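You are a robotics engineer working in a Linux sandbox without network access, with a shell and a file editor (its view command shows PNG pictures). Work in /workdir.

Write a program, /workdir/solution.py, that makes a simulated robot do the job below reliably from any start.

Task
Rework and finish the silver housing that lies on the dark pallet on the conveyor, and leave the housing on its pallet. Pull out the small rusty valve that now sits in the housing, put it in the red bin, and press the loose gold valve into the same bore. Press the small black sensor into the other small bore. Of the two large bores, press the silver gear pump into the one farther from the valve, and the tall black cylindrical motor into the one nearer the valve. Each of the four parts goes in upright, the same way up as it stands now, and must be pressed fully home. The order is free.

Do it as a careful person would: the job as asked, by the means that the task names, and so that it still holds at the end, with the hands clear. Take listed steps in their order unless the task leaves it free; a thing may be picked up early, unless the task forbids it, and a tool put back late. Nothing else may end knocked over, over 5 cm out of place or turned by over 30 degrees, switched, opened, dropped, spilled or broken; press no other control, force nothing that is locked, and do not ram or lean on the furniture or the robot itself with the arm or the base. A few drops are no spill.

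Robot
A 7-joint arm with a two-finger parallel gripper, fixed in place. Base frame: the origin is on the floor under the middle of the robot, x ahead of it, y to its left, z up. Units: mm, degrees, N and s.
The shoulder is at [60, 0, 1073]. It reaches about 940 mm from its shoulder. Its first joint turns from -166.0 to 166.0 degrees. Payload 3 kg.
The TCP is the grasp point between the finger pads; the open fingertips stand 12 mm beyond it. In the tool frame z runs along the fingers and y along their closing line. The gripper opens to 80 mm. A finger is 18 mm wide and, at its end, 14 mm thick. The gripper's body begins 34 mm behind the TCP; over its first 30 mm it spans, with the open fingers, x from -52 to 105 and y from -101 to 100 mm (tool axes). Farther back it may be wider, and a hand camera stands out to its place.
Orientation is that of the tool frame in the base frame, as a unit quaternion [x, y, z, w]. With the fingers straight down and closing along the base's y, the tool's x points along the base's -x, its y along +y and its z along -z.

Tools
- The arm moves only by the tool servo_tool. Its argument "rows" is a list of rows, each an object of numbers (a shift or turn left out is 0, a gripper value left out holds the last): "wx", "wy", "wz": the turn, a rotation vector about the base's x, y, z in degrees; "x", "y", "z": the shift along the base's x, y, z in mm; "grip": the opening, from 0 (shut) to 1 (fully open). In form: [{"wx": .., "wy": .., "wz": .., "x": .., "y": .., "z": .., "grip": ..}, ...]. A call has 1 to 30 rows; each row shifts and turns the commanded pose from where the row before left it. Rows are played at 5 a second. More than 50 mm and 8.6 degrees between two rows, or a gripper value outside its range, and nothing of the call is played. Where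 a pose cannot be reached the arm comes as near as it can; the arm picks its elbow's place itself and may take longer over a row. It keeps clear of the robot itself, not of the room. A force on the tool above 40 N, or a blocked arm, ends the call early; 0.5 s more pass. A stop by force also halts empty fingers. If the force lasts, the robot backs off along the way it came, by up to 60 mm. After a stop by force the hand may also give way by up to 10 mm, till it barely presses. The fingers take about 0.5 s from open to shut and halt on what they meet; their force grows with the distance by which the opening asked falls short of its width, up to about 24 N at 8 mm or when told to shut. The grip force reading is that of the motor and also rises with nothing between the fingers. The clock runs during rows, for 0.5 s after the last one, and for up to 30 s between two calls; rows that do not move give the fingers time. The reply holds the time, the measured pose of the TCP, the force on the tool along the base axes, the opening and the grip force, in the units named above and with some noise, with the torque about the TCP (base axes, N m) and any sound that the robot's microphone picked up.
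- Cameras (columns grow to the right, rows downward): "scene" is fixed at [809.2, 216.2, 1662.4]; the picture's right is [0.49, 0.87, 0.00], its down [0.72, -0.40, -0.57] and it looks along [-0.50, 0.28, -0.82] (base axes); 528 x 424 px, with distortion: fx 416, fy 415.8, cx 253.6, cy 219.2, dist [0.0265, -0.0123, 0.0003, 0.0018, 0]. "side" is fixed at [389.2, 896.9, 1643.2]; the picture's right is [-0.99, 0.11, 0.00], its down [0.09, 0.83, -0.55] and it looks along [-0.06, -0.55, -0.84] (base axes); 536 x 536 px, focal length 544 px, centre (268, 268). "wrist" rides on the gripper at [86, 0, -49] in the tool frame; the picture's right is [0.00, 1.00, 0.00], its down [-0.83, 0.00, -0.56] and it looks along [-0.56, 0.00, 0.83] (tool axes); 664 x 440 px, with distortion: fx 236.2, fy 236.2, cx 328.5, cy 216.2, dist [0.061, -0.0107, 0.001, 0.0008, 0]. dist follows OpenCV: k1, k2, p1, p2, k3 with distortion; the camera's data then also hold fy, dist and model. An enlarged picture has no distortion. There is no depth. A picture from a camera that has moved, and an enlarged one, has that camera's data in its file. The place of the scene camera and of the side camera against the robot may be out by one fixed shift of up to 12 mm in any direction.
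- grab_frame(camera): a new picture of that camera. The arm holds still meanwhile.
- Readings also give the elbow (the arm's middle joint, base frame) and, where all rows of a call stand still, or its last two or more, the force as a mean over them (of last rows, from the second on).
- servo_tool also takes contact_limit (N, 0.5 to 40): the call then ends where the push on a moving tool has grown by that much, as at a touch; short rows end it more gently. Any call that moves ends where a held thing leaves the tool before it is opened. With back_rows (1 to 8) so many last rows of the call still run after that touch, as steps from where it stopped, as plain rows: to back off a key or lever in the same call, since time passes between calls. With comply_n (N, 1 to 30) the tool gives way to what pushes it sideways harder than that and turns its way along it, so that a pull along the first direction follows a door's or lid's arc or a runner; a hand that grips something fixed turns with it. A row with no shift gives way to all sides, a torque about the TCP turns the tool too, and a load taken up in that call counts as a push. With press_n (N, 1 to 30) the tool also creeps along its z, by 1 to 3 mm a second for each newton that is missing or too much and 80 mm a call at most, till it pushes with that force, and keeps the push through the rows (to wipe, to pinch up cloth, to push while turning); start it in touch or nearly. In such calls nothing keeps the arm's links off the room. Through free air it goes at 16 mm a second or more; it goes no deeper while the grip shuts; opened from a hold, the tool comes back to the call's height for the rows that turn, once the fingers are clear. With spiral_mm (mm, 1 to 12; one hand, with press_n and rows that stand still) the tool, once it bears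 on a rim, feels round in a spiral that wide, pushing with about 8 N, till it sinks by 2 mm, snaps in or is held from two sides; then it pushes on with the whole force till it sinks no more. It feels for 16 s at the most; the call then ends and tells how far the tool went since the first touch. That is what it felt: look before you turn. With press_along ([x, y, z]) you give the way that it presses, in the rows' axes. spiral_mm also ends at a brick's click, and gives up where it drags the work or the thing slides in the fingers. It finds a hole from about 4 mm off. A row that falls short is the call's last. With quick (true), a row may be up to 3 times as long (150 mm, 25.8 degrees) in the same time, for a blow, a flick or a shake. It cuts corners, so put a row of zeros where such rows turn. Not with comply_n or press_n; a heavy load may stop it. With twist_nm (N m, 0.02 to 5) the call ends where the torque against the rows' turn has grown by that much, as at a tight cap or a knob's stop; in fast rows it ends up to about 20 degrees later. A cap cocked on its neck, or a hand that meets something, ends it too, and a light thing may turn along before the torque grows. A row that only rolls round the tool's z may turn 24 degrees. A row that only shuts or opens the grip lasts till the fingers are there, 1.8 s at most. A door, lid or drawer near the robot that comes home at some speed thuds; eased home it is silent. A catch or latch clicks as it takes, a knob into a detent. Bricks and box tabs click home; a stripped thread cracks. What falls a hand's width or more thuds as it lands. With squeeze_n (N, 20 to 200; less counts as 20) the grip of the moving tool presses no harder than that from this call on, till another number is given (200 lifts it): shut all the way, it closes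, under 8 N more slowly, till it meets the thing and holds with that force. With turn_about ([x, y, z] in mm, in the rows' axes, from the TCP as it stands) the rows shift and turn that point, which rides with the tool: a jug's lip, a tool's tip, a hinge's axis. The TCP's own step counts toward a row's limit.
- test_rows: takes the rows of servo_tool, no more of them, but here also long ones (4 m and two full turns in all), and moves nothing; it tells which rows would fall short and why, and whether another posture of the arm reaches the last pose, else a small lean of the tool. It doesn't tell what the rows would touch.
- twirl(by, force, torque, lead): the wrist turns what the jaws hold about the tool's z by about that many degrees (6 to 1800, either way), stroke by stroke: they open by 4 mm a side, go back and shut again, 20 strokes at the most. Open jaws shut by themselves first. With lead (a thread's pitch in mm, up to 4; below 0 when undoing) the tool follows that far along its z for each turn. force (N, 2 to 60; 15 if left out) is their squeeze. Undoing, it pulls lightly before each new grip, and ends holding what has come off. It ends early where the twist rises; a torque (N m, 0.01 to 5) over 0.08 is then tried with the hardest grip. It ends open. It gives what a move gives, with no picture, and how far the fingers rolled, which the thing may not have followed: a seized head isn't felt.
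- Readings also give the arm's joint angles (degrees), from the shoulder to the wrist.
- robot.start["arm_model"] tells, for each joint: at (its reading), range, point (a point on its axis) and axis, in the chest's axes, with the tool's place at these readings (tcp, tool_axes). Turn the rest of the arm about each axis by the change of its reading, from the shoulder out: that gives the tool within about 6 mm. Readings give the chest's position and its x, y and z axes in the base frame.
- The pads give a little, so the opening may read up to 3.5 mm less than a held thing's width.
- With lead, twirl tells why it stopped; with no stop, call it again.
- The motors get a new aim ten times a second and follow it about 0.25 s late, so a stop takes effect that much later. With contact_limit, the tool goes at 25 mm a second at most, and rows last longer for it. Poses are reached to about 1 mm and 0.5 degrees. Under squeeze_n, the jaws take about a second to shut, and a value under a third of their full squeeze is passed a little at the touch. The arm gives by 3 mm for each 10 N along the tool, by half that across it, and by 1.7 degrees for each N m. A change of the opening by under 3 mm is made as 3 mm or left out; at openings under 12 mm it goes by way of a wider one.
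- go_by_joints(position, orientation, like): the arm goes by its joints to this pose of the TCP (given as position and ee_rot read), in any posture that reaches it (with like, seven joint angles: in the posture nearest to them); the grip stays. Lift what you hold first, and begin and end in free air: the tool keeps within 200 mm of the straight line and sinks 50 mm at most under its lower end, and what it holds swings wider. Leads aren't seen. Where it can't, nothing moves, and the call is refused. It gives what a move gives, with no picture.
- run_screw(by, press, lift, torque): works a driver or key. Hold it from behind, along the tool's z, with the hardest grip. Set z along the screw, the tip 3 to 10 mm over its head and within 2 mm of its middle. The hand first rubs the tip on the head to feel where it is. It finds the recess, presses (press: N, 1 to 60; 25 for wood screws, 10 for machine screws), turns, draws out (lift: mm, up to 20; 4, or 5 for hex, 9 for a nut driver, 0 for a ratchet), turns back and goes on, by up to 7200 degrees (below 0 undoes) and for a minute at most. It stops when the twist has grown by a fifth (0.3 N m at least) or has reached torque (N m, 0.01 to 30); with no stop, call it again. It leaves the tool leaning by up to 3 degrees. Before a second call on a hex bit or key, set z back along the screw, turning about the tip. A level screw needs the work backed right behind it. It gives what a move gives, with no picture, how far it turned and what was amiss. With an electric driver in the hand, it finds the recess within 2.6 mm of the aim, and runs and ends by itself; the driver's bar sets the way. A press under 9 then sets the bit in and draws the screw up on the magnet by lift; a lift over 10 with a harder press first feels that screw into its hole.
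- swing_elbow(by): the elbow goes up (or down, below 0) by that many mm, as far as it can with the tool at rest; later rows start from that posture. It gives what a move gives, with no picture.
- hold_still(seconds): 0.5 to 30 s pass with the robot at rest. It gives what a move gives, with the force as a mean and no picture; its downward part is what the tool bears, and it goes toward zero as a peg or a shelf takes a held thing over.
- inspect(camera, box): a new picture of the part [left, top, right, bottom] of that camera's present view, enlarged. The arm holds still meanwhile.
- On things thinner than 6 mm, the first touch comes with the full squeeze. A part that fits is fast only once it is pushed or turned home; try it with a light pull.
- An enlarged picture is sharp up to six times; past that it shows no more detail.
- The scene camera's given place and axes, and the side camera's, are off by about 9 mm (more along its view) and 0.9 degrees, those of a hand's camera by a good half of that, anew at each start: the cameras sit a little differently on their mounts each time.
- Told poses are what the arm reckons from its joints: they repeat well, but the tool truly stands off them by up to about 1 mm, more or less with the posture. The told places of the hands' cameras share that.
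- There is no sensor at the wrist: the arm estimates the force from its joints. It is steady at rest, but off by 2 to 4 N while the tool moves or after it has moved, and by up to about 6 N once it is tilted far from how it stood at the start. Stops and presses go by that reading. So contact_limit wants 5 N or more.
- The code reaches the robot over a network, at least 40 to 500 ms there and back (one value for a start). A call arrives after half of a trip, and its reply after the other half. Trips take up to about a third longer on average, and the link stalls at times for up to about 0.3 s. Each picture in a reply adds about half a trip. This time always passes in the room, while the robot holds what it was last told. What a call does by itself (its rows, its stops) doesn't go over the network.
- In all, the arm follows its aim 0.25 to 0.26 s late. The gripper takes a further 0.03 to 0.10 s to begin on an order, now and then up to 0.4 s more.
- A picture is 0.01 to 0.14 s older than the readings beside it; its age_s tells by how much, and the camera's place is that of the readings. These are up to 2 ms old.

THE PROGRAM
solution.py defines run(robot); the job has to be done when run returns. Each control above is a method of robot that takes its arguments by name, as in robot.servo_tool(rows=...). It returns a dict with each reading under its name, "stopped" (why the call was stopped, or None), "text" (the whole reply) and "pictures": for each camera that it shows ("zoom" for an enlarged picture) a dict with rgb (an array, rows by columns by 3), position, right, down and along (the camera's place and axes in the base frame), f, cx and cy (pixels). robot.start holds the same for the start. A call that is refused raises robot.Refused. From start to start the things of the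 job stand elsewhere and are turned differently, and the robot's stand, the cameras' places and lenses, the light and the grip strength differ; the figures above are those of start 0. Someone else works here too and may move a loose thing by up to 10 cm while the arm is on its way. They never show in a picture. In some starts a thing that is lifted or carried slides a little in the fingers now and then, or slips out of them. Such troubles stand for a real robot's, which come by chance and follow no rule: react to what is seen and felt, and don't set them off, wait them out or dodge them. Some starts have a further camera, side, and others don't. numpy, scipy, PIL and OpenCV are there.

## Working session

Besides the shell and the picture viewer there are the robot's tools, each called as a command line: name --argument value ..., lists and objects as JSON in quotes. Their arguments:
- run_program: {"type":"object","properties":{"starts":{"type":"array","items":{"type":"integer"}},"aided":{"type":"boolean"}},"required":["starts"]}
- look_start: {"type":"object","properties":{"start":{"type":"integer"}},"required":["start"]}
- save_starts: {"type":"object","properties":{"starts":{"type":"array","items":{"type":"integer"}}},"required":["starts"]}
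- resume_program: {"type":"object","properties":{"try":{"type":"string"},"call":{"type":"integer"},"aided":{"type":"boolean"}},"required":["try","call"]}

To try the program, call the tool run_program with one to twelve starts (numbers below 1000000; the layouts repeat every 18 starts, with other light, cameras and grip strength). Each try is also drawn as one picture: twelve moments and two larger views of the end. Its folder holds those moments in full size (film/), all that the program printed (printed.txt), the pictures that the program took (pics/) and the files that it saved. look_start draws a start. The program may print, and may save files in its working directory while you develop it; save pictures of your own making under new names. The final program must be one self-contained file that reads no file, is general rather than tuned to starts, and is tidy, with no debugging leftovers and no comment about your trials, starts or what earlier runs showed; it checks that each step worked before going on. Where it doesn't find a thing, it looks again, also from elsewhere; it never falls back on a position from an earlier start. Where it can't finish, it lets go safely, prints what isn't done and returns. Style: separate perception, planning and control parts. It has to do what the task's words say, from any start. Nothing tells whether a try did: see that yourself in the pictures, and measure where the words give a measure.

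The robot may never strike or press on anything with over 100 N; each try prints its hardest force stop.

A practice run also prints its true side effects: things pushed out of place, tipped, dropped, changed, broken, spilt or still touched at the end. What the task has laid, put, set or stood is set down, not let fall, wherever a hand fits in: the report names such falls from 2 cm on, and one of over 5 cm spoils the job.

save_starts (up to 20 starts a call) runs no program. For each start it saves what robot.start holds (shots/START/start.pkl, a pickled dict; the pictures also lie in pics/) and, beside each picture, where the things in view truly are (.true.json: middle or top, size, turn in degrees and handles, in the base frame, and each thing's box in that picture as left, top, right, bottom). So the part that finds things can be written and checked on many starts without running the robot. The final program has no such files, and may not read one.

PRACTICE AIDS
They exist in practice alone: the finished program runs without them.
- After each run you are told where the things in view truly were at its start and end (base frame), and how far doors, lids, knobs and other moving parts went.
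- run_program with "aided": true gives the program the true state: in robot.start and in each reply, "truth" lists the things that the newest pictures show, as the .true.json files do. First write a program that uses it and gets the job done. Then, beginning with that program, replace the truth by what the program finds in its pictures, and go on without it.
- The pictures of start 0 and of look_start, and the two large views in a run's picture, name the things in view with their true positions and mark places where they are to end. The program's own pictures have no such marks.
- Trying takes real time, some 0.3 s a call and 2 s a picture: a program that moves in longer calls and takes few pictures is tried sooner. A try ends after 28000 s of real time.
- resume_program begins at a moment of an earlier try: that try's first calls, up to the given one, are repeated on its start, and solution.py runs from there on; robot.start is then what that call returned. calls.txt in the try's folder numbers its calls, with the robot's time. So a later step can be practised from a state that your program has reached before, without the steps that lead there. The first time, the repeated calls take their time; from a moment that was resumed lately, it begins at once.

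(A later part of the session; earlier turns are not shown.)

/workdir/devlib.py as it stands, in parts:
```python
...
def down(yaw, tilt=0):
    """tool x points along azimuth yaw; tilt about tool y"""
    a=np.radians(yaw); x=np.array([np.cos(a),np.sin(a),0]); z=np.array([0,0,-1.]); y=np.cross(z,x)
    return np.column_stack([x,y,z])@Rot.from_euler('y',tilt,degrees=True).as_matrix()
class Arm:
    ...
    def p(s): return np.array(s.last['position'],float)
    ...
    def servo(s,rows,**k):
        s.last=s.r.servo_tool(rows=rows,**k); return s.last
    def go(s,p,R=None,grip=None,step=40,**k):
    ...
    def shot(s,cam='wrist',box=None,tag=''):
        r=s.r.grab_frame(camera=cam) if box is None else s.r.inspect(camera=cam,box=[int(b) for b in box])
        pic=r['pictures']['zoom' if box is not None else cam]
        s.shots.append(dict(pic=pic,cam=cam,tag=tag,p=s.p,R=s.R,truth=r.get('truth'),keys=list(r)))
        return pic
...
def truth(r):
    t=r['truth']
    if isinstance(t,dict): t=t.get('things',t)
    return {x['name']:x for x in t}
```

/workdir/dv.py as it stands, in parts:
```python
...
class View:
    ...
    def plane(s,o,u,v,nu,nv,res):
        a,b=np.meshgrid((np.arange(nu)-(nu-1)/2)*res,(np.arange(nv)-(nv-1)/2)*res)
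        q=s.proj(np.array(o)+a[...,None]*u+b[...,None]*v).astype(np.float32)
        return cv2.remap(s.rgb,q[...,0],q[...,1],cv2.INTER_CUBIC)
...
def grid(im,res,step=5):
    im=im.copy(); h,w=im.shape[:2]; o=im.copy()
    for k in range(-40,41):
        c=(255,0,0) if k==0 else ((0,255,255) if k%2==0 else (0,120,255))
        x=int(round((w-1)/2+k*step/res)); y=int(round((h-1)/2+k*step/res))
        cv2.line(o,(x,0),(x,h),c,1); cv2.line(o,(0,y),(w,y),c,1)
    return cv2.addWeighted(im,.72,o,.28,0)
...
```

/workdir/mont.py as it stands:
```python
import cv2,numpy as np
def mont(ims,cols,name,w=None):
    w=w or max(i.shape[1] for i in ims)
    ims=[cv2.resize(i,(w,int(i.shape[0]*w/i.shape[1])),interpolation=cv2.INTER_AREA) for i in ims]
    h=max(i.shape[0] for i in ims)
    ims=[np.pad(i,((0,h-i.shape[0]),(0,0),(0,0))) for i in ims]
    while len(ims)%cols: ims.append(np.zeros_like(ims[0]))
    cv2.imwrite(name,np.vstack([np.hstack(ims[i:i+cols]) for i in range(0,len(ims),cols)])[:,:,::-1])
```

run_program --starts '[0]' --aided true

```text
start 0: the program ran to its end; ended at 13 s after 10 calls; force stops 0; side effects: none; picture: runs/005_start0/film.png
truly, at the start (base frame, mm): rusty valve with a torn seal middle [378.0, 508.0, 919.0], turned -45.0 degrees; red reject bin middle [580.0, 379.0, 849.0], turned -148.0 degrees; non-return valve middle [484.0, 583.0, 897.0], turned -45.0 degrees; valve bore of housing four four one six top [378.0, 508.0, 898.0], turned -45.0 degrees; clutch sensor middle [418.0, 641.0, 902.0], turned 67.0 degrees; sensor bore of housing four four one six top [335.0, 547.0, 898.0], turned -45.0 degrees; gear pump middle [237.0, 562.0, 917.0], turned -45.0 degrees; pump bore of housing four four one six top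 [332.0, 608.0, 898.0], turned -45.0 degrees; pump motor middle [373.0, 698.0, 939.0], turned -45.0 degrees; motor bore of housing four four one six top [398.0, 561.0, 898.0], turned -45.0 degrees; valve-fitted housing middle [361.0, 573.0, 901.0], turned -45.0 degrees; workpiece pallet middle [361.0, 573.0, 874.0], turned -45.0 degrees
truly, at the end (base frame, mm): rusty valve with a torn seal middle [378.0, 508.0, 919.0], turned -45.0 degrees; red reject bin middle [580.0, 379.0, 849.0], turned -148.0 degrees; non-return valve middle [484.0, 583.0, 897.0], turned -45.0 degrees; valve bore of housing four four one six top [378.0, 508.0, 898.0], turned -45.0 degrees; clutch sensor middle [418.0, 641.0, 902.0], turned 67.0 degrees; sensor bore of housing four four one six top [335.0, 547.0, 898.0], turned -45.0 degrees; gear pump middle [237.0, 562.0, 917.0], turned -45.0 degrees; pump bore of housing four four one six top [332.0, 608.0, 898.0], turned -45.0 degrees; pump motor middle [373.0, 698.0, 939.0], turned -45.0 degrees; motor bore of housing four four one six top [398.0, 561.0, 898.0], turned -45.0 degrees; valve-fitted housing middle [361.0, 573.0, 901.0], turned -45.0 degrees; workpiece pallet middle [361.0, 573.0, 874.0], turned -45.0 degrees; hanging air screwdriver four middle [675.0, 443.0, 1352.0], slid to -0.0 (shut 0.0, open 200.0); grease cartridge middle [332.0, 969.0, 965.0], turned -45.0 degrees
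truly, parts that move: hanging air screwdriver four slides from 0 (shut) to 200 (open) mm: -0 at the start, -0 to -0 on the way, -0 at the end
[-0.1 -0.2  0.2] [ 0.36611143 -0.08944848 -0.11662221] [53.3, -2.3, 13.8, 127.5, 66.3, 14.4, 15.3]
[-0.3  0.2  0.3] [ 0.2053034   0.4177987  -0.22683429] [51.1, -2.2, 16.2, 127.5, 66.9, 14.1, 104.4]
[ 0.2 -0.1  0.1] [-0.12312296 -0.21420637 -0.16962957] [51.0, -2.2, 16.1, 127.3, 68.1, 14.4, 103.7]
```

```bash
cd /workdir; python3 -c "
from dv import *
S=pickle.load(open('runs/005_start0/shots.pkl','rb'))
ims=[]
for i,s in enumerate(S):
    R=s['R']; u=R[:,0] if i==0 else R[:,1]
    ims.append(grid(View(s['pic']).plane(s['p']-R[:,2]*80,u,R[:,2],640,600,.4),.4,10))
mont(ims,3,'view/a.png')
"
```

```text
(no output)
```

View /workdir/view/a.png

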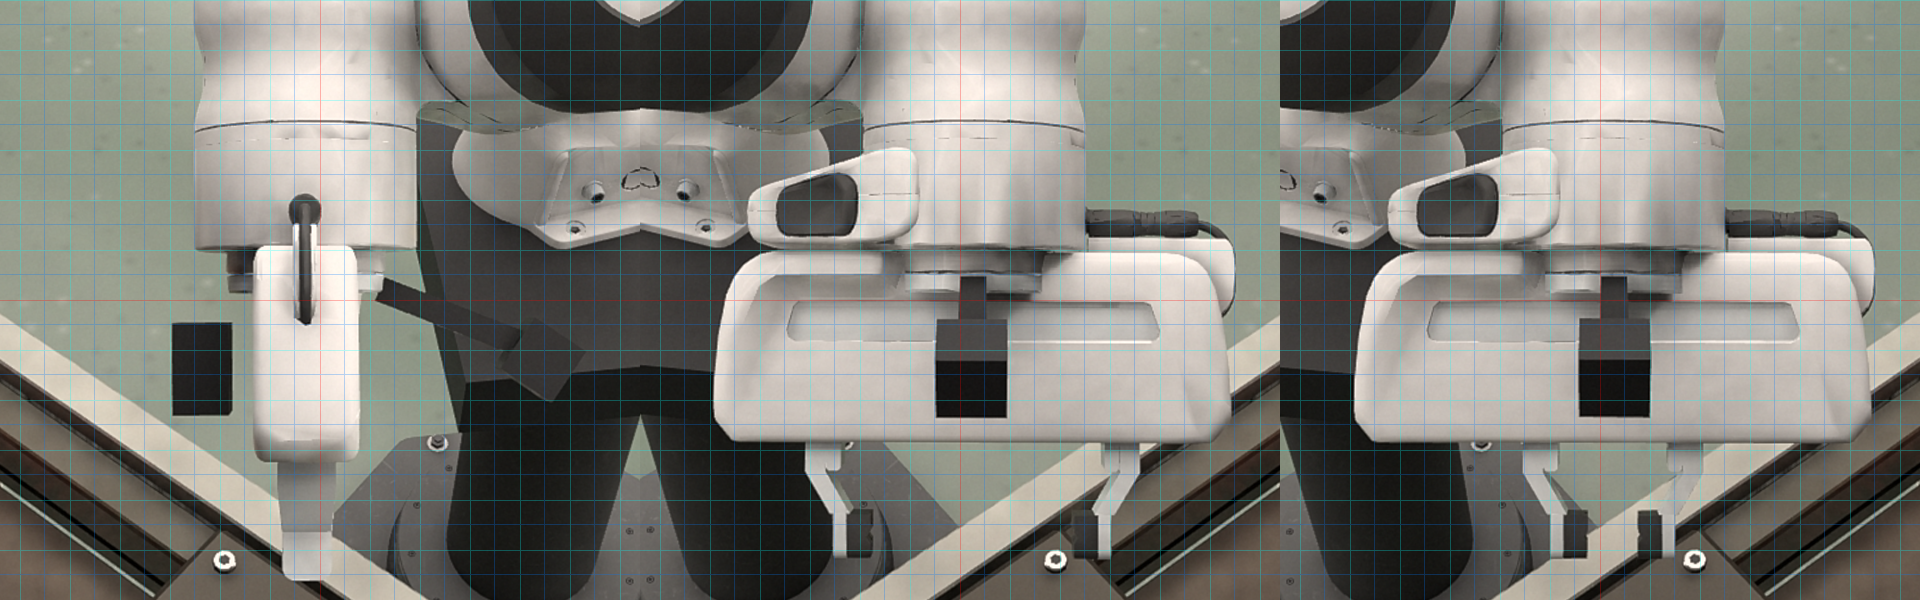

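```bash
cd /workdir; cat > exp5.py <<'E'
def boxpts(x0,x1,y0,y1,z0,z1,s=6):
    g=np.stack(np.meshgrid(*[np.linspace(a,b,max(2,int((b-a)/s)+2)) for a,b in ((x0,x1),(y0,y1),(z0,z1))]),-1).reshape(-1,3)
    return g[((g==[x0,y0,z0])|(g==[x1,y1,z1])).any(1)]
BODY=np.vstack([boxpts(-21,21,-102,102,-110,-34),boxpts(-52,-29,-30,30,-82,-45),boxpts(78,112,-15,15,-84,-49),boxpts(28,85,-6,6,-100,-68),boxpts(-44,44,-44,44,-200,-105,12)])
def hand(w):
    f=np.vstack([boxpts(-9,9,w/2,w/2+14,-8,12,4),boxpts(-10,10,w/2+8,w/2+27,-34,-12,5)])
    return np.vstack([BODY,f,f*[1,-1,1]])
def clear(P,cols):
    best=P[:,2].min()-876
    for x,y,r,top in cols:
        h=np.hypot(P[:,0]-x,P[:,1]-y)-r; v=P[:,2]-top
        best=min(best,(np.hypot(np.maximum(h,0),np.maximum(v,0))+np.minimum(np.maximum(h,v),0)).min())
    return best
def run(robot):
    a=Arm(robot)
    T=truth(robot.start)
    ex=np.array([1,-1,0])/2**.5; ey=np.array([1,1,0])/2**.5
    H=np.array(T['motor bore of housing four four one six']['top'])-35*ex-18*ey; H[2]=0
    W=lambda x,y,z: H+x*ex+y*ey+[0,0,z]
    L=lambda p: np.round((np.array(p)-H)@np.c_[ex,ey,[0,0,1]],1)
    def log(t=''):
        r=a.last; print(t,r['time_s'],L(a.p),r['wrist_force'],r['width'],r['stopped'] or '',*[l for l in r['text'].split('\n') if l.split(':')[0] not in ('mean force','time_s','position','ee_rot','wrist_force','ft_torque','width','grasp_force','joint angles','elbow','chest position','chest axes',"joints allow a turn about the tool's z of")])
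    def upd(t=''):
        a.shot(); new={x['name']:x for x in a.shots[-1]['truth']}
        for n,x in new.items():
            if n in T and 'tilt' in x and (np.linalg.norm(np.array(x['centre'])-T[n]['centre'])>2 or x['tilt']>1):
                print('   *',t,n[:12],L(T[n]['centre']),'->',L(x['centre']),x['yaw'],x['tilt'], 'rel',(np.array(x['centre'])-a.p).round(1))
        T.update(new)
    az=[180.]
    def goto(p,A,tilt=0,grip=None,**k):
        while abs(A-az[0])>100:
            az[0]+=np.sign(A-az[0])*90; a.go(a.p,down(az[0]))
        az[0]=A; a.go(p,down(A,tilt),grip=grip,**k)
    def fine(p,A,tilt=0):
        for i in range(2): a.go(p,down(A,tilt),step=20)
    SP={'rusty valve with a torn seal':(12,43,42,36,range(90,450,60),None),'non-return valve':(12,43,42,36,range(90,450,60),(58,-34)),'clutch sensor':(14,53,44,38,range(0,360,90),(0,-36)),'gear pump':(31,82,62,70,range(0,360,90),(-45,5)),'pump motor':(33,127,106,80,range(0,360,90),(35,18))}
    def cols(skip):
        c=[(*T[n]['centre'][:2],s[0],T[n]['foot_top_z'][1]) for n,s in SP.items() if n!=skip]
        return c+[(*W(x,y,0)[:2],r,z) for x,y,r,z in [(-45,5,30,926),(35,18,27,926),(0,-36,14,926),(58,-34,14,926)]+[(x,y,20,916) for x in range(-65,66,13) for y in (-35,35)]]
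    goto(W(0,-50,1100),225); upd()
    for n,(r,h,gz,op,dirs,bore) in SP.items():
      for attempt in range(2):
        goto(np.r_[a.p[:2],1080],az[0]); goto(W(0,-50,1100),225); upd('look')
        t=T[n]
        if t['tilt']>5: print('FALLEN',n); break
        g=np.r_[t['centre'][:2],t['foot_top_z'][0]+gz]; opts=[]
        for d in dirs:
            A=(t['yaw']+d+90-140)%360+140
            if A>420: continue
            for tilt in [0,10,-10,20,-20,30,-30,40,-40] if 'sensor' in n else [0]:
                c=clear(hand(op)@down(A,tilt).T+g,cols(n)); opts.append((min(c,8 if 'rusty' not in n else 1)-abs(tilt)*.05-abs(A-260)*.003,c,A,tilt))
        _,c,A,tilt=max(opts); print(n,'plan',round(c,1),A,tilt)
        goto(np.r_[g[:2],1070],A,tilt,grip=op/80); fine(g+[0,0,50],A,tilt); c0=np.array(t['centre']); upd('hover')
        if np.linalg.norm(c0-T[n]['centre'])>2: continue
        a.go(g,step=15); fine(g,A,tilt); a.servo([{'grip':0}]); log('grip')
        a.go(g+[0,0,35],step=6); log('lift')
        zc=gz+(1010 if 'sensor' in n or 'pump' in n else 955)
        a.go(np.r_[g[:2],zc],step=25); log('up'); upd('up')
        if bore is None:
            b=np.array(T['red reject bin']['centre']); goto(np.r_[b[:2],zc],315); log('over'); upd('over'); b=np.array(T['red reject bin']['centre'])
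            a.go(np.r_[b[:2],zc]); a.go(np.r_[b[:2],880]); a.go(np.r_[b[:2],855],contact_limit=8); log('down'); a.servo([{'grip':.5}]); a.go(np.r_[b[:2],1000]); break
        goto(W(*bore,zc),A,tilt); log('over')
        if a.last['width']<5: upd('lost'); a.servo([{'grip':1}]); continue
        fine(W(*bore,gz+934),A,tilt); upd('above'); 
        off=np.array(T[n]['centre'])-a.p; dz=a.p[2]-T[n]['foot_top_z'][0]
        if np.linalg.norm(off[:2])<1.5: off*=0
        fine(W(*bore,dz+931)-off*[1,1,0],A,tilt)
        a.go(W(*bore,dz+894)-off*[1,1,0],contact_limit=8); log('in want %.1f'%(dz+898))
        a.servo([{'z':-1}]*7); log('push'); a.servo([{'z':7}]); a.servo([{'grip':op/80}]); a.go(a.p+[0,0,80]); upd('done'); break
    a.go(np.r_[a.p[:2],1120]); upd('end')
E
cat devlib.py exp5.py > solution.py
```

```text
(no output)
```

run_program --starts '[0,1,2,3,4,5]' --aided true

```text
start 0: the program ran to its end; ended at 149 s after 131 calls; force stops 0; side effects: none; picture: runs/006_start0/film.png
truly, at the start (base frame, mm): rusty valve with a torn seal middle [378.0, 508.0, 919.0], turned -45.0 degrees; red reject bin middle [580.0, 379.0, 849.0], turned -148.0 degrees; non-return valve middle [484.0, 583.0, 897.0], turned -45.0 degrees; valve bore of housing four four one six top [378.0, 508.0, 898.0], turned -45.0 degrees; clutch sensor middle [418.0, 641.0, 902.0], turned 67.0 degrees; sensor bore of housing four four one six top [335.0, 547.0, 898.0], turned -45.0 degrees; gear pump middle [237.0, 562.0, 917.0], turned -45.0 degrees; pump bore of housing four four one six top [332.0, 608.0, 898.0], turned -45.0 degrees; pump motor middle [373.0, 698.0, 939.0], turned -45.0 degrees; motor bore of housing four four one six top [398.0,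 561.0, 898.0], turned -45.0 degrees; valve-fitted housing middle [361.0, 573.0, 901.0], turned -45.0 degrees; workpiece pallet middle [361.0, 573.0, 874.0], turned -45.0 degrees
truly, at the end (base frame, mm): rusty valve with a torn seal middle [580.0, 380.0, 835.0], turned 15.0 degrees; red reject bin middle [580.0, 379.0, 849.0], turned -148.0 degrees; non-return valve middle [378.0, 509.0, 919.0], turned -45.0 degrees; valve bore of housing four four one six top [378.0, 508.0, 898.0], turned -45.0 degrees; clutch sensor middle [335.0, 547.0, 924.0], turned 67.0 degrees; sensor bore of housing four four one six top [335.0, 547.0, 898.0], turned -45.0 degrees; gear pump middle [332.0, 608.0, 939.0], turned -45.0 degrees; pump bore of housing four four one six top [332.0, 608.0, 898.0], turned -45.0 degrees; pump motor middle [398.0, 561.0, 961.0], turned -45.0 degrees; motor bore of housing four four one six top [398.0, 561.0, 898.0], turned -45.0 degrees; valve-fitted housing middle [361.0, 573.0, 901.0], turned -45.0 degrees; workpiece pallet middle [361.0, 573.0, 874.0], turned -45.0 degrees; hanging air screwdriver four middle [675.0, 443.0, 1352.0], slid to -0.0 (shut 0.0, open 200.0); grease cartridge middle [332.0, 969.0, 965.0], turned -45.0 degrees
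truly, parts that move: hanging air screwdriver four slides from 0 (shut) to 200 (open) mm: -0 at the start, -0 to -0 on the way, -0 at the end
.000e-01 -3.570e+01  9.417e+02] [0.0, 1.2, 1.6] 22.1 stopped in row 1: the force on the tool changed by as much as was asked; the commanded pose now lies on the row's line, as far along as the tool got stopped in row 1: the force on the tool changed by as much as was asked; the commanded pose now lies on the row's line, as far along as the tool got
push 82.2 [ 1.000e-01 -3.550e+01  9.417e+02] [-2.9, -1.3, 16.8] 22.1 
   * done clutch senso [ 4.00e-01 -3.64e+01  9.61e+02] -> [ 4.00e-01 -3.64e+01  9.24e+02] 67.0 0 rel [  0.1  -0.8 -97.9]
gear pump plan 31.7 225.0 0
grip 100.7 [-79.7 -95.  938.6] [1.4, 0.8, 1.4] 60.0 
lift 102.5 [-79.6 -95.1 972.6] [0.5, -0.4, -3.3] 60.0 
up 104.0 [ -79.1  -95.2 1071.3] [-0.5, 0.0, -3.4] 60.0 
   * up gear pump [-79.6 -95.1 917. ] -> [ -78.8  -94.4 1050. ] -45.0 0 rel [  0.7   0.4 -21.3]
over 105.8 [ -45.3    5.1 1072. ] [-0.1, -0.5, -3.3] 60.0 
   * above gear pump [ -78.8  -94.4 1050. ] -> [-43.5   4.6 974. ] -45.0 0 rel [  0.5  -0.1 -21.8]
in want 960.8 112.6 [-45.8   4.3 960.6] [0.6, -0.6, 0.0] 60.0 stopped in row 1: the force on the tool changed by as much as was asked; the commanded pose now lies on the row's line, as far along as the tool got stopped in row 1: the force on the tool changed by as much as was asked; the commanded pose now lies on the row's line, as far along as the tool got
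push 114.7 [-45.3   4.8 960.5] [-1.1, -2.1, 11.5] 60.0 
   * done gear pump [-43.5   4.6 974. ] -> [-44.9   4.6 939. ] -45.0 0 rel [ 3.000e-01 -1.000e-01 -1.016e+02]
pump motor plan 51.0 225.0 0
grip 129.9 [-80.3  97.4 981.9] [-0.7, 0.7, 1.4] 60.0 
lift 131.9 [ -79.    97.8 1017.6] [-0.8, -0.4, -7.1] 60.0 
up 134.2 [ -79.8   95.6 1115.9] [0.1, -0.7, -7.1] 60.0 
   * up pump motor [-79.6  97.2 939. ] -> [ -79.6   95.8 1073. ] -45.0 0 rel [  0.3  -0.1 -42.9]
over 136.4 [  35.7   19.4 1115.5] [-0.2, -0.6, -6.2] 60.0 
   * above pump motor [ -79.6   95.8 1073. ] -> [ 35.   16.6 997. ] -45.0 0 rel [ -0.2  -0.7 -42.7]
in want 1003.7 142.9 [  34.9   17.6 1004.3] [-0.7, -1.9, -7.1] 60.0 stopped in row 1: the force on the tool changed by as much as was asked; the commanded pose now lies on the row's line, as far along as the tool got stopped in row 1: the force on the tool changed by as much as was asked; the commanded pose now lies on the row's line, as far along as the tool got
push 145.0 [  34.8   18.4 1004.2] [-0.2, -1.5, 6.5] 60.0 
   * done pump motor [ 35.   16.6 997. ] -> [ 35.  18. 961.] -45.0 0 rel [ 8.000e-01 -1.000e-01 -1.234e+02]

start 1: the program ran to its end; ended at 141 s after 137 calls; force stops 0; side effects: none; picture: runs/006_start1/film.png
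truly, at the start (base frame, mm): rusty valve with a torn seal middle [377.0, 579.0, 919.0], turned -45.0 degrees; red reject bin middle [615.0, 388.0, 849.0], turned -133.0 degrees; non-return valve middle [484.0, 654.0, 897.0], turned -45.0 degrees; valve bore of housing four four one six top [377.0, 579.0, 898.0], turned -45.0 degrees; clutch sensor middle [292.0, 551.0, 902.0], turned 119.0 degrees; sensor bore of housing four four one six top [335.0, 618.0, 898.0], turned -45.0 degrees; gear pump middle [237.0, 633.0, 917.0], turned -45.0 degrees; pump bore of housing four four one six top [332.0, 679.0, 898.0], turned -45.0 degrees; pump motor middle [372.0, 769.0, 939.0], turned -45.0 degrees; motor bore of housing four four one six top [398.0, 632.0, 898.0], turned -45.0 degrees; valve-fitted housing middle [360.0, 644.0, 901.0], turned -45.0 degrees; workpiece pallet middle [360.0, 644.0, 874.0], turned -45.0 degrees; hanging air screwdriver four middle [674.0, 514.0, 1352.0], slid to -0.0 (shut 0.0, open 200.0)
truly, at the end (base frame, mm): rusty valve with a torn seal middle [615.0, 388.0, 835.0], turned 15.0 degrees; red reject bin middle [615.0, 388.0, 849.0], turned -133.0 degrees; non-return valve middle [377.0, 578.0, 919.0], turned -45.0 degrees; valve bore of housing four four one six top [377.0, 579.0, 898.0], turned -45.0 degrees; clutch sensor middle [336.0, 619.0, 924.0], turned 119.0 degrees; sensor bore of housing four four one six top [335.0, 618.0, 898.0], turned -45.0 degrees; gear pump middle [332.0, 678.0, 939.0], turned -45.0 degrees; pump bore of housing four four one six top [332.0, 679.0, 898.0], turned -45.0 degrees; pump motor middle [372.0, 769.0, 939.0], turned -45.0 degrees; motor bore of housing four four one six top [398.0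, 632.0, 898.0], turned -45.0 degrees; valve-fitted housing middle [360.0, 644.0, 901.0], turned -45.0 degrees; workpiece pallet middle [360.0, 644.0, 874.0], turned -45.0 degrees; hanging air screwdriver four middle [674.0, 514.0, 1352.0], slid to -0.0 (shut 0.0, open 200.0); grease cartridge middle [332.0, 1040.0, 965.0], turned -45.0 degrees
truly, parts that move: hanging air screwdriver four slides from 0 (shut) to 200 (open) mm: -0 at the start, -0 to -0 on the way, -0 at the end
  -0.4 -17.7]
in want 941.7 75.5 [ 1.000e-01 -3.570e+01  9.416e+02] [0.1, -0.2, 0.9] 19.2 stopped in row 1: the force on the tool changed by as much as was asked; the commanded pose now lies on the row's line, as far along as the tool got stopped in row 1: the force on the tool changed by as much as was asked; the commanded pose now lies on the row's line, as far along as the tool got
push 77.5 [ -0.  -35.5 941.6] [-1.4, -3.8, 12.8] 19.2 
   * done clutch senso [ 4.00e-01 -3.64e+01  9.60e+02] -> [ 4.00e-01 -3.50e+01  9.24e+02] 119.0 0 rel [  0.3   0.7 -96.9]
gear pump plan 32.7 225.0 0
grip 93.3 [-79.6 -94.9 937.9] [-2.8, 2.5, -0.5] 60.0 
lift 95.1 [-79.4 -95.3 973. ] [-2.0, -0.6, -6.5] 60.0 
up 96.5 [ -79.1  -95.4 1072.5] [0.6, -0.3, -7.9] 60.0 
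   * up gear pump [-79.6 -95.1 917. ] -> [ -78.8  -95.8 1052. ] -45.0 0 rel [ -0.1  -0.5 -20.5]
over 97.9 [ -45.6    5.3 1071.7] [-0.6, -0.8, -3.4] 60.0 
   * above gear pump [ -78.8  -95.8 1052. ] -> [-44.9   4.6 974. ] -45.0 1 rel [  0.   -0.5 -21.2]
in want 960.2 104.6 [-44.8   4.8 959.9] [0.5, -0.7, -1.7] 60.0 stopped in row 1: the force on the tool changed by as much as was asked; the commanded pose now lies on the row's line, as far along as the tool got stopped in row 1: the force on the tool changed by as much as was asked; the commanded pose now lies on the row's line, as far along as the tool got
push 106.6 [-44.5   4.9 959.8] [-0.7, -4.0, 8.6] 60.0 
   * done gear pump [-44.9   4.6 974. ] -> [-44.2   3.9 939. ] -45.0 0 rel [  -0.4   -0.9 -100.3]
pump motor plan 51.0 225.0 0
grip 121.2 [ -57.1   53.6 1057.9] [1.3, -1.1, -0.6] 0.0 
lift 122.1 [ -57.2   53.6 1056. ] [1.0, -0.5, -1.9] 0.0  out of reach, approached as far as the arm can: row 1 (row 1: the arm is stretched; short by 4.0 mm and 0.0 degrees)
up 123.0 [ -57.1   53.8 1055.9] [1.0, -0.5, -1.7] 0.0  out of reach, approached as far as the arm can: row 1 (row 1: the arm is stretched; short by 19.0 mm and 0.0 degrees)
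over 124.8 [  35.1   18.1 1115.6] [1.6, 0.2, 0.2] 0.0 
pump motor plan 51.0 225.0 0
grip 135.7 [ -58.9   54.6 1052.1] [0.4, -0.2, -1.6] 0.0 
lift 136.5 [ -59.4   55.3 1049.6] [0.9, 0.2, -0.8] 0.0  out of reach, approached as far as the arm can: row 1 (row 1: the arm is stretched; short by 4.0 mm and 0.0 degrees)
up 137.3 [ -59.6   55.3 1051. ] [0.8, 0.4, -1.5] 0.0  out of reach, approached as far as the arm can: row 1 (row 1: the arm is stretched; short by 20.0 mm and 0.0 degrees)
over 139.1 [  35.2   18.5 1114.7] [2.3, -1.3, -1.9] 0.0

start 2: the program ran to its end; ended at 152 s after 131 calls; force stops 0; side effects: none; picture: runs/006_start2/film.png
truly, at the start (base frame, mm): rusty valve with a torn seal middle [413.0, 472.0, 919.0], turned -45.0 degrees; red reject bin middle [682.0, 251.0, 849.0], turned 61.0 degrees; non-return valve middle [520.0, 548.0, 897.0], turned -45.0 degrees; valve bore of housing four four one six top [413.0, 472.0, 898.0], turned -45.0 degrees; clutch sensor middle [484.0, 608.0, 902.0], turned 169.0 degrees; sensor bore of housing four four one six top [371.0, 512.0, 898.0], turned -45.0 degrees; gear pump middle [272.0, 527.0, 917.0], turned -45.0 degrees; pump bore of housing four four one six top [368.0, 573.0, 898.0], turned -45.0 degrees; pump motor middle [408.0, 663.0, 939.0], turned -45.0 degrees; motor bore of housing four four one six top [433.0, 525.0, 898.0], turned -45.0 degrees; valve-fitted housing middle [396.0, 537.0, 901.0], turned -45.0 degrees; hanging air screwdriver four middle [710.0, 407.0, 1352.0], slid to -0.0 (shut 0.0, open 200.0); workpiece pallet middle [396.0, 537.0, 874.0], turned -45.0 degrees
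truly, at the end (base frame, mm): rusty valve with a torn seal middle [681.0, 251.0, 835.0], turned 15.0 degrees; red reject bin middle [682.0, 251.0, 849.0], turned 61.0 degrees; non-return valve middle [414.0, 472.0, 919.0], turned -45.0 degrees; valve bore of housing four four one six top [413.0, 473.0, 898.0], turned -45.0 degrees; clutch sensor middle [369.0, 512.0, 924.0], turned 169.0 degrees; sensor bore of housing four four one six top [371.0, 512.0, 898.0], turned -45.0 degrees; gear pump middle [367.0, 572.0, 939.0], turned -44.0 degrees; pump bore of housing four four one six top [368.0, 573.0, 898.0], turned -45.0 degrees; pump motor middle [499.0, 556.0, 922.0], turned -71.0 degrees; motor bore of housing four four one six top [434.0, 526.0, 898.0], turned -45.0 degrees; valve-fitted housing middle [396.0, 538.0, 901.0], turned -45.0 degrees; workpiece pallet middle [396.0, 537.0, 874.0], turned -45.0 degrees; hanging air screwdriver four middle [710.0, 407.0, 1352.0], slid to -0.0 (shut 0.0, open 200.0); grease cartridge middle [368.0, 933.0, 965.0], turned -45.0 degrees
truly, parts that move: hanging air screwdriver four slides from 0 (shut) to 200 (open) mm: -0 at the start, -0 to -0 on the way, -0 at the end
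n row 1: the force on the tool changed by as much as was asked; the commanded pose now lies on the row's line, as far along as the tool got stopped in row 1: the force on the tool changed by as much as was asked; the commanded pose now lies on the row's line, as far along as the tool got
push 85.7 [-1.000e-01 -3.560e+01  9.421e+02] [-3.3, -4.2, 14.8] 19.8 
   * done clutch senso [-4.00e-01 -3.57e+01  9.61e+02] -> [ -1.1 -36.4 924. ] 169.0 0 rel [ -1.3   0.8 -98.1]
gear pump plan 31.1 225.0 0
grip 104.0 [-79.6 -94.6 938.2] [-0.8, 0.4, -0.1] 60.2 
lift 105.9 [-80.7 -95.  973.2] [-0.1, 0.6, -5.9] 60.2 
up 107.4 [ -80.4  -93.9 1071.2] [0.3, -0.6, -5.1] 60.2 
   * up gear pump [-80.3 -94.4 917. ] -> [ -79.6  -93.7 1051. ] -45.0 0 rel [  0.7  -0.5 -20.2]
over 108.9 [ -45.     5.3 1072.6] [-0.7, -0.8, -4.4] 60.2 
   * above gear pump [ -79.6  -93.7 1051. ] -> [-44.2   5.3 974. ] -45.0 0 rel [  0.8   0.1 -21.5]
in want 960.5 115.8 [-45.    4.8 960.2] [-0.6, -0.9, -2.2] 60.2 stopped in row 1: the force on the tool changed by as much as was asked; the commanded pose now lies on the row's line, as far along as the tool got stopped in row 1: the force on the tool changed by as much as was asked; the commanded pose now lies on the row's line, as far along as the tool got
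push 117.8 [-45.3   5.2 960.1] [0.5, -1.4, 8.5] 60.2 
   * done gear pump [-44.2   5.3 974. ] -> [-45.6   3.9 939. ] -45.0 0 rel [  -0.2    0.2 -101.6]
pump motor plan 51.0 225.0 0
grip 132.4 [-80.5  97.7 982.9] [-0.1, -0.1, 2.9] 60.2 
lift 135.0 [ -78.9   97.7 1016.2] [0.0, 0.2, -9.5] 60.2 
up 136.5 [ -80.    97.5 1115.3] [-0.1, -0.3, -9.4] 60.2 
   * up pump motor [-80.3  97.9 939. ] -> [ -79.6   97.2 1072. ] -45.0 0 rel [  0.1  -0.6 -43.3]
over 139.0 [  35.5   18.6 1116.8] [0.1, -0.3, -8.8] 60.2 
   * above pump motor [ -79.6   97.2 1072. ] -> [ 35.  18. 997.] -45.0 1 rel [  0.2   0.  -43.1]
in want 1005.1 145.0 [  35.1   18.4 1032.8] [0.4, -0.3, -6.3] 60.2 stopped in row 1: the force on the tool changed by as much as was asked; the commanded pose now lies on the row's line, as far along as the tool got stopped in row 1: the force on the tool changed by as much as was asked; the commanded pose now lies on the row's line, as far along as the tool got
push 147.0 [  35.3   18.8 1032.7] [1.3, 0.2, 6.5] 60.2 
   * done pump motor [ 35.  18. 997.] -> [ 59.7  86.6 922. ] -71.0 113 rel [  65.9   31.7 -190.5]
   * end pump motor [ 59.7  86.6 922. ] -> [ 59.7  86.6 922. ] -71.0 113 rel [  65.8   31.3 -198.3]

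start 3: the program ran to its end; ended at 160 s after 129 calls; force stops 0; side effects: none; picture: runs/006_start3/film.png
truly, at the start (base frame, mm): rusty valve with a torn seal middle [236.0, 508.0, 919.0], turned -45.0 degrees; red reject bin middle [459.0, 385.0, 849.0], turned 43.0 degrees; non-return valve middle [343.0, 583.0, 897.0], turned -45.0 degrees; valve bore of housing four four one six top [236.0, 508.0, 898.0], turned -45.0 degrees; clutch sensor middle [272.0, 656.0, 902.0], turned 125.0 degrees; sensor bore of housing four four one six top [194.0, 547.0, 898.0], turned -45.0 degrees; gear pump middle [95.0, 562.0, 917.0], turned -45.0 degrees; pump bore of housing four four one six top [191.0, 608.0, 898.0], turned -45.0 degrees; pump motor middle [231.0, 698.0, 939.0], turned -45.0 degrees; motor bore of housing four four one six top [257.0, 561.0, 898.0], turned -45.0 degrees; valve-fitted housing middle [219.0, 573.0, 901.0], turned -45.0 degrees; workpiece pallet middle [219.0, 573.0, 874.0], turned -45.0 degrees
truly, at the end (base frame, mm): rusty valve with a torn seal middle [460.0, 385.0, 835.0], turned 15.0 degrees; red reject bin middle [459.0, 385.0, 849.0], turned 43.0 degrees; non-return valve middle [236.0, 508.0, 919.0], turned -45.0 degrees; valve bore of housing four four one six top [236.0, 508.0, 898.0], turned -45.0 degrees; clutch sensor middle [193.0, 548.0, 924.0], turned 125.0 degrees; sensor bore of housing four four one six top [194.0, 547.0, 898.0], turned -45.0 degrees; gear pump middle [191.0, 608.0, 939.0], turned -45.0 degrees; pump bore of housing four four one six top [191.0, 608.0, 898.0], turned -45.0 degrees; pump motor middle [257.0, 561.0, 961.0], turned -45.0 degrees; motor bore of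 housing four four one six top [257.0, 561.0, 898.0], turned -45.0 degrees; valve-fitted housing middle [219.0, 573.0, 901.0], turned -45.0 degrees; workpiece pallet middle [219.0, 573.0, 874.0], turned -45.0 degrees; grease cartridge middle [191.0, 969.0, 965.0], turned -45.0 degrees
 20.0 
up 76.8 [ -21.6   95.6 1054. ] [-0.8, 2.3, -1.8] 20.0 
   * up clutch senso [-21.6  95.8 902. ] -> [ -23.    95.8 1036. ] 125.0 0 rel [ -0.9   1.1 -18. ]
over 78.8 [ 3.0000e-01 -3.5800e+01  1.0541e+03] [2.0, 4.2, -3.0] 20.0 
   * above clutch senso [ -23.    95.8 1036. ] -> [ -1.1 -36.4 959. ] 125.0 0 rel [ -0.8   0.2 -17.9]
in want 941.9 86.2 [ 3.000e-01 -3.610e+01  9.424e+02] [1.3, 1.7, 1.7] 20.0 stopped in row 1: the force on the tool changed by as much as was asked; the commanded pose now lies on the row's line, as far along as the tool got stopped in row 1: the force on the tool changed by as much as was asked; the commanded pose now lies on the row's line, as far along as the tool got
push 88.3 [ 3.000e-01 -3.600e+01  9.423e+02] [-1.0, 0.5, 18.4] 20.0 
   * done clutch senso [ -1.1 -36.4 959. ] -> [ -1.1 -36.4 924. ] 125.0 0 rel [ -0.9   0.9 -98. ]
gear pump plan 32.2 225.0 0
grip 106.7 [-79.9 -96.1 937.3] [-0.1, 1.0, 0.8] 60.0 
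lift 108.7 [-80.6 -95.2 973.4] [-0.2, 0.6, -6.5] 60.0 
up 110.2 [ -80.   -96.8 1072.3] [1.8, 2.2, -5.6] 60.0 
   * up gear pump [-80.3 -95.8 917. ] -> [ -81.   -96.6 1052. ] -45.0 0 rel [ -0.5   0.8 -20.3]
over 112.8 [ -46.1    4.9 1072.4] [-0.5, -0.5, -3.9] 60.0 
   * above gear pump [ -81.   -96.6 1052. ] -> [-46.3   6.  975. ] -45.0 0 rel [  0.1   1.6 -20.2]
in want 959.2 120.9 [-44.6   3.4 959.3] [0.3, -1.4, 0.0] 60.0 stopped in row 1: the force on the tool changed by as much as was asked; the commanded pose now lies on the row's line, as far along as the tool got stopped in row 1: the force on the tool changed by as much as was asked; the commanded pose now lies on the row's line, as far along as the tool got
push 123.0 [-44.7   3.6 959.3] [0.5, -2.0, 9.7] 60.0 
   * done gear pump [-46.3   6.  975. ] -> [-44.9   4.6 939. ] -45.0 0 rel [   0.5    0.8 -100.8]
pump motor plan 51.0 225.0 0
grip 139.2 [-79.9  96.4 982.7] [2.3, 0.0, 1.7] 60.0 
lift 141.1 [ -80.    96.8 1016.5] [0.3, 0.6, -8.4] 60.0 
up 142.7 [ -80.3   95.4 1115.6] [0.6, 0.1, -6.6] 60.0 
   * up pump motor [-80.3  96.5 939. ] -> [ -81.    95.8 1073. ] -45.0 0 rel [ -0.2   0.7 -42.6]
over 144.7 [  35.4   18.6 1115.5] [-0.7, 1.7, -8.2] 60.0 
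   * above pump motor [ -81.    95.8 1073. ] -> [ 34.3  18.7 998. ] -45.0 1 rel [  0.2   1.  -43. ]
in want 1005.0 151.7 [  34.9   18.1 1004.9] [1.3, 2.6, 1.6] 60.0 
push 153.9 [  34.8   18.4 1004.8] [0.3, 1.9, 16.5] 60.0 
   * done pump motor [ 34.3  18.7 998. ] -> [ 35.  18. 961.] -45.0 0 rel [   0.     0.7 -120.3]

start 4: the program ran to its end; ended at 169 s after 129 calls; force stops 0; side effects: none; picture: runs/006_start4/film.png
truly, at the start (base frame, mm): rusty valve with a torn seal middle [307.0, 366.0, 919.0], turned -45.0 degrees; red reject bin middle [581.0, 149.0, 849.0], turned -139.0 degrees; non-return valve middle [414.0, 442.0, 897.0], turned -45.0 degrees; valve bore of housing four four one six top [307.0, 366.0, 898.0], turned -45.0 degrees; clutch sensor middle [357.0, 515.0, 902.0], turned 99.0 degrees; sensor bore of housing four four one six top [264.0, 406.0, 898.0], turned -45.0 degrees; gear pump middle [166.0, 421.0, 917.0], turned -45.0 degrees; pump bore of housing four four one six top [262.0, 467.0, 898.0], turned -45.0 degrees; pump motor middle [302.0, 556.0, 939.0], turned -45.0 degrees; motor bore of housing four four one six top [327.0, 419.0, 898.0], turned -45.0 degrees; hanging air screwdriver four middle [604.0, 301.0, 1352.0], slid to -0.0 (shut 0.0, open 200.0); raw casting middle [809.0, 314.0, 1018.0], turned -45.0 degrees; valve-fitted housing middle [290.0, 431.0, 901.0], turned -45.0 degrees; parts crate middle [850.0, 355.0, 1127.0], turned -45.0 degrees; workpiece pallet middle [290.0, 431.0, 874.0], turned -45.0 degrees; raw casting middle [877.0, 382.0, 1070.0], turned -45.0 degrees
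truly, at the end (base frame, mm): rusty valve with a torn seal middle [481.0, 277.0, 819.0], turned -152.0 degrees; red reject bin middle [584.0, 145.0, 849.0], turned -138.0 degrees; non-return valve middle [306.0, 365.0, 919.0], turned -45.0 degrees; valve bore of housing four four one six top [307.0, 366.0, 898.0], turned -45.0 degrees; clutch sensor middle [264.0, 405.0, 924.0], turned 99.0 degrees; sensor bore of housing four four one six top [264.0, 406.0, 898.0], turned -45.0 degrees; gear pump middle [261.0, 466.0, 939.0], turned -45.0 degrees; pump bore of housing four four one six top [261.0, 467.0, 898.0], turned -45.0 degrees; pump motor middle [379.0, 475.0, 920.0], turned -35.0 degrees; motor bore of housing four four one six top [327.0, 419.0, 898.0], turned -45.0 degrees; valve-fitted housing middle [290.0, 431.0, 901.0], turned -45.0 degrees; workpiece pallet middle [290.0, 431.0, 874.0], turned -45.0 degrees; hanging air screwdriver four middle [604.0, 301.0, 1352.0], slid to -0.0 (shut 0.0, open 200.0); grease cartridge middle [262.0, 827.0, 965.0], turned -45.0 degrees
truly, parts that move: hanging air screwdriver four slides from 0 (shut) to 200 (open) mm: -0 at the start, -0 to -0 on the way, -0 at the end
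 as was asked; the commanded pose now lies on the row's line, as far along as the tool got
push 132.0 [-44.6   5.7 960.2] [-3.7, -2.4, 13.3] 59.9  hardest press of base, trunk or arm so far: 48 N stops so far: 4
   * done rusty valve  [244.3  26.5 819. ] -> [244.3  26.5 819. ] -152.0 84 rel [ 219.6 -188.6 -221.5]
   * done gear pump [-44.9   4.6 974. ] -> [-44.2   3.9 939. ] -45.0 0 rel [  -0.4   -0.6 -101.5]
   * look rusty valve  [244.3  26.5 819. ] -> [244.3  26.5 819. ] -152.0 84 rel [ 227.3 -119.5 -280.5]
pump motor plan 51.0 225.0 0
   * hover rusty valve  [244.3  26.5 819. ] -> [244.3  26.5 819. ] -152.0 84 rel [ 179.2 -280.  -213.6]
grip 149.0 [-80.1  97.9 982.1] [-0.4, -1.4, 0.3] 59.9  hardest press of base, trunk or arm so far: 48 N stops so far: 4
lift 151.0 [ -80.5   98.  1017.1] [0.0, -1.6, -9.5] 59.9  hardest press of base, trunk or arm so far: 48 N stops so far: 4
up 152.7 [ -79.8   97.3 1115.7] [-0.5, -0.5, -8.5] 59.9  hardest press of base, trunk or arm so far: 48 N stops so far: 4
   * up rusty valve  [244.3  26.5 819. ] -> [244.3  26.5 819. ] -152.0 84 rel [ 179.1 -279.3 -296.7]
   * up pump motor [-80.3  97.9 939. ] -> [ -80.3   96.5 1073. ] -45.0 0 rel [ -0.9  -0.3 -42.7]
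over 154.8 [  34.6   17.6 1116.3] [-0.7, -1.1, -8.1] 59.9  hardest press of base, trunk or arm so far: 48 N stops so far: 4
   * above rusty valve  [244.3  26.5 819. ] -> [244.3  26.5 819. ] -152.0 84 rel [ 152.9 -142.1 -220.3]
   * above pump motor [ -80.3   96.5 1073. ] -> [ 35.7  18.7 997. ] -45.0 0 rel [ -0.1  -0.1 -42.3]
in want 1004.3 161.5 [  35.    18.6 1031.9] [-1.2, -3.0, -3.8] 59.9 stopped in row 1: the force on the tool changed by as much as was asked; the commanded pose now lies on the row's line, as far along as the tool got hardest press of base, trunk or arm so far: 48 N stops so far: 4 stopped in row 1: the force on the tool changed by as much as was asked; the commanded pose now lies on the row's line, as far along as the tool got
push 163.7 [  35.    18.4 1031.9] [-0.7, -3.0, 7.9] 59.9  hardest press of base, trunk or arm so far: 48 N stops so far: 4
   * done rusty valve  [244.3  26.5 819. ] -> [244.3  26.5 819. ] -152.0 84 rel [ 154.5 -141.1 -293.1]
   * done pump motor [ 35.7  18.7 997. ] -> [ 32.2  94.4 920. ] -35.0 114 rel [  52.5   56.9 -192.1]
   * end rusty valve  [244.3  26.5 819. ] -> [244.3  26.5 819. ] -152.0 84 rel [ 154.6 -141.6 -301.2]
   * end pump motor [ 32.2  94.4 920. ] -> [ 32.2  94.4 920. ] -35.0 114 rel [  52.6   56.4 -200.2]

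start 5: the program ran to its end; ended at 136 s after 129 calls; force stops 0; side effects: none; picture: runs/006_start5/film.png
truly, at the start (base frame, mm): rusty valve with a torn seal middle [342.0, 472.0, 919.0], turned -45.0 degrees; red reject bin middle [676.0, 193.0, 849.0], turned 46.0 degrees; non-return valve middle [449.0, 548.0, 897.0], turned -45.0 degrees; valve bore of housing four four one six top [342.0, 472.0, 898.0], turned -45.0 degrees; clutch sensor middle [399.0, 598.0, 902.0], turned -45.0 degrees; sensor bore of housing four four one six top [300.0, 512.0, 898.0], turned -45.0 degrees; gear pump middle [201.0, 527.0, 917.0], turned -45.0 degrees; pump bore of housing four four one six top [297.0, 573.0, 898.0], turned -45.0 degrees; pump motor middle [354.0, 653.0, 939.0], turned -130.0 degrees; motor bore of housing four four one six top [363.0, 526.0, 898.0], turned -45.0 degrees; valve-fitted housing middle [325.0, 538.0, 901.0], turned -45.0 degrees; workpiece pallet middle [325.0, 538.0, 874.0], turned -45.0 degrees
truly, at the end (base frame, mm): rusty valve with a torn seal middle [676.0, 193.0, 835.0], turned 16.0 degrees; red reject bin middle [676.0, 193.0, 849.0], turned 46.0 degrees; non-return valve middle [343.0, 473.0, 919.0], turned -45.0 degrees; valve bore of housing four four one six top [342.0, 473.0, 898.0], turned -45.0 degrees; clutch sensor middle [300.0, 512.0, 924.0], turned -45.0 degrees; sensor bore of housing four four one six top [300.0, 512.0, 898.0], turned -45.0 degrees; gear pump middle [296.0, 574.0, 939.0], turned -46.0 degrees; pump bore of housing four four one six top [297.0, 573.0, 898.0], turned -45.0 degrees; pump motor middle [363.0, 525.0, 962.0], turned -127.0 degrees; motor bore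 of housing four four one six top [363.0, 526.0, 898.0], turned -45.0 degrees; valve-fitted housing middle [325.0, 538.0, 901.0], turned -45.0 degrees; workpiece pallet middle [325.0, 538.0, 874.0], turned -45.0 degrees; hanging air screwdriver four middle [639.0, 408.0, 1352.0], slid to -0.0 (shut 0.0, open 200.0); grease cartridge middle [297.0, 933.0, 965.0], turned -45.0 degrees
truly, parts that move: hanging air screwdriver four slides from 0 (shut) to 200 (open) mm: -0 at the start, -0 to -0 on the way, -0 at the end
.1 stopped in row 1: the force on the tool changed by as much as was asked; the commanded pose now lies on the row's line, as far along as the tool got stopped in row 1: the force on the tool changed by as much as was asked; the commanded pose now lies on the row's line, as far along as the tool got
push 78.3 [ -0.  -36.5 942.1] [-2.5, -5.0, 17.5] 20.1 
   * done clutch senso [ 4.00e-01 -3.64e+01  9.60e+02] -> [ 4.00e-01 -3.64e+01  9.24e+02] -45.0 0 rel [  0.4   0.  -98.6]
gear pump plan 32.2 225.0 0
grip 94.1 [-79.6 -95.8 938.1] [1.8, 1.1, 1.3] 60.0 
lift 95.9 [-80.8 -95.6 972.3] [1.7, 0.3, -6.8] 60.0 
up 97.3 [ -80.3  -95.9 1071.9] [2.4, 0.5, -5.2] 60.0 
   * up gear pump [-80.3 -95.8 917. ] -> [ -80.3  -95.8 1051. ] -45.0 0 rel [  0.1   0.  -20.9]
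over 98.7 [ -45.3    5.7 1071.7] [1.5, 1.2, -4.8] 60.0 
   * above gear pump [ -80.3  -95.8 1051. ] -> [-45.6   5.3 975. ] -45.0 1 rel [ -0.7   0.8 -21. ]
in want 961.0 104.9 [-46.2   4.4 960.1] [0.6, 0.7, -4.4] 60.0 stopped in row 1: the force on the tool changed by as much as was asked; the commanded pose now lies on the row's line, as far along as the tool got stopped in row 1: the force on the tool changed by as much as was asked; the commanded pose now lies on the row's line, as far along as the tool got
push 106.9 [-45.7   5.6 960.1] [0.2, 1.2, 9.3] 60.0 
   * done gear pump [-45.6   5.3 975. ] -> [-46.3   4.6 939. ] -46.0 0 rel [  -1.2    0.7 -101.3]
pump motor plan 51.0 230.0 0
grip 120.0 [-61.1 101.2 982.7] [2.6, -0.5, 1.1] 60.0 
lift 121.8 [ -61.7  101.  1015.9] [-0.2, 1.4, -9.1] 60.0 
up 123.5 [ -60.8  101.7 1116.2] [1.3, 0.5, -8.3] 60.0 
   * up pump motor [-61.2 101.4 939. ] -> [ -59.8  101.4 1073. ] -130.0 1 rel [  0.6  -0.9 -43.2]
over 125.2 [  35.2   17.9 1115.8] [1.6, 1.4, -9.2] 60.0 
   * above pump motor [ -59.8  101.4 1073. ] -> [ 37.1  18.7 996. ] -130.0 1 rel [  1.8  -0.5 -43.7]
in want 1004.7 130.4 [  33.4   17.2 1032.5] [1.0, -0.1, -4.9] 60.0 stopped in row 1: the force on the tool changed by as much as was asked; the commanded pose now lies on the row's line, as far along as the tool got stopped in row 1: the force on the tool changed by as much as was asked; the commanded pose now lies on the row's line, as far along as the tool got
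push 132.4 [  32.9   17.3 1032.5] [0.7, -2.7, 9.5] 60.0 
   * done pump motor [ 37.1  18.7 996. ] -> [ 33.6  16.6 962. ] -127.0 3 rel [  -0.2   -0.6 -150.7]
   * end pump motor [ 33.6  16.6 962. ] -> [ 40.7  19.4 962. ] -127.0 4 rel [   7.    -3.7 -157.3]
```

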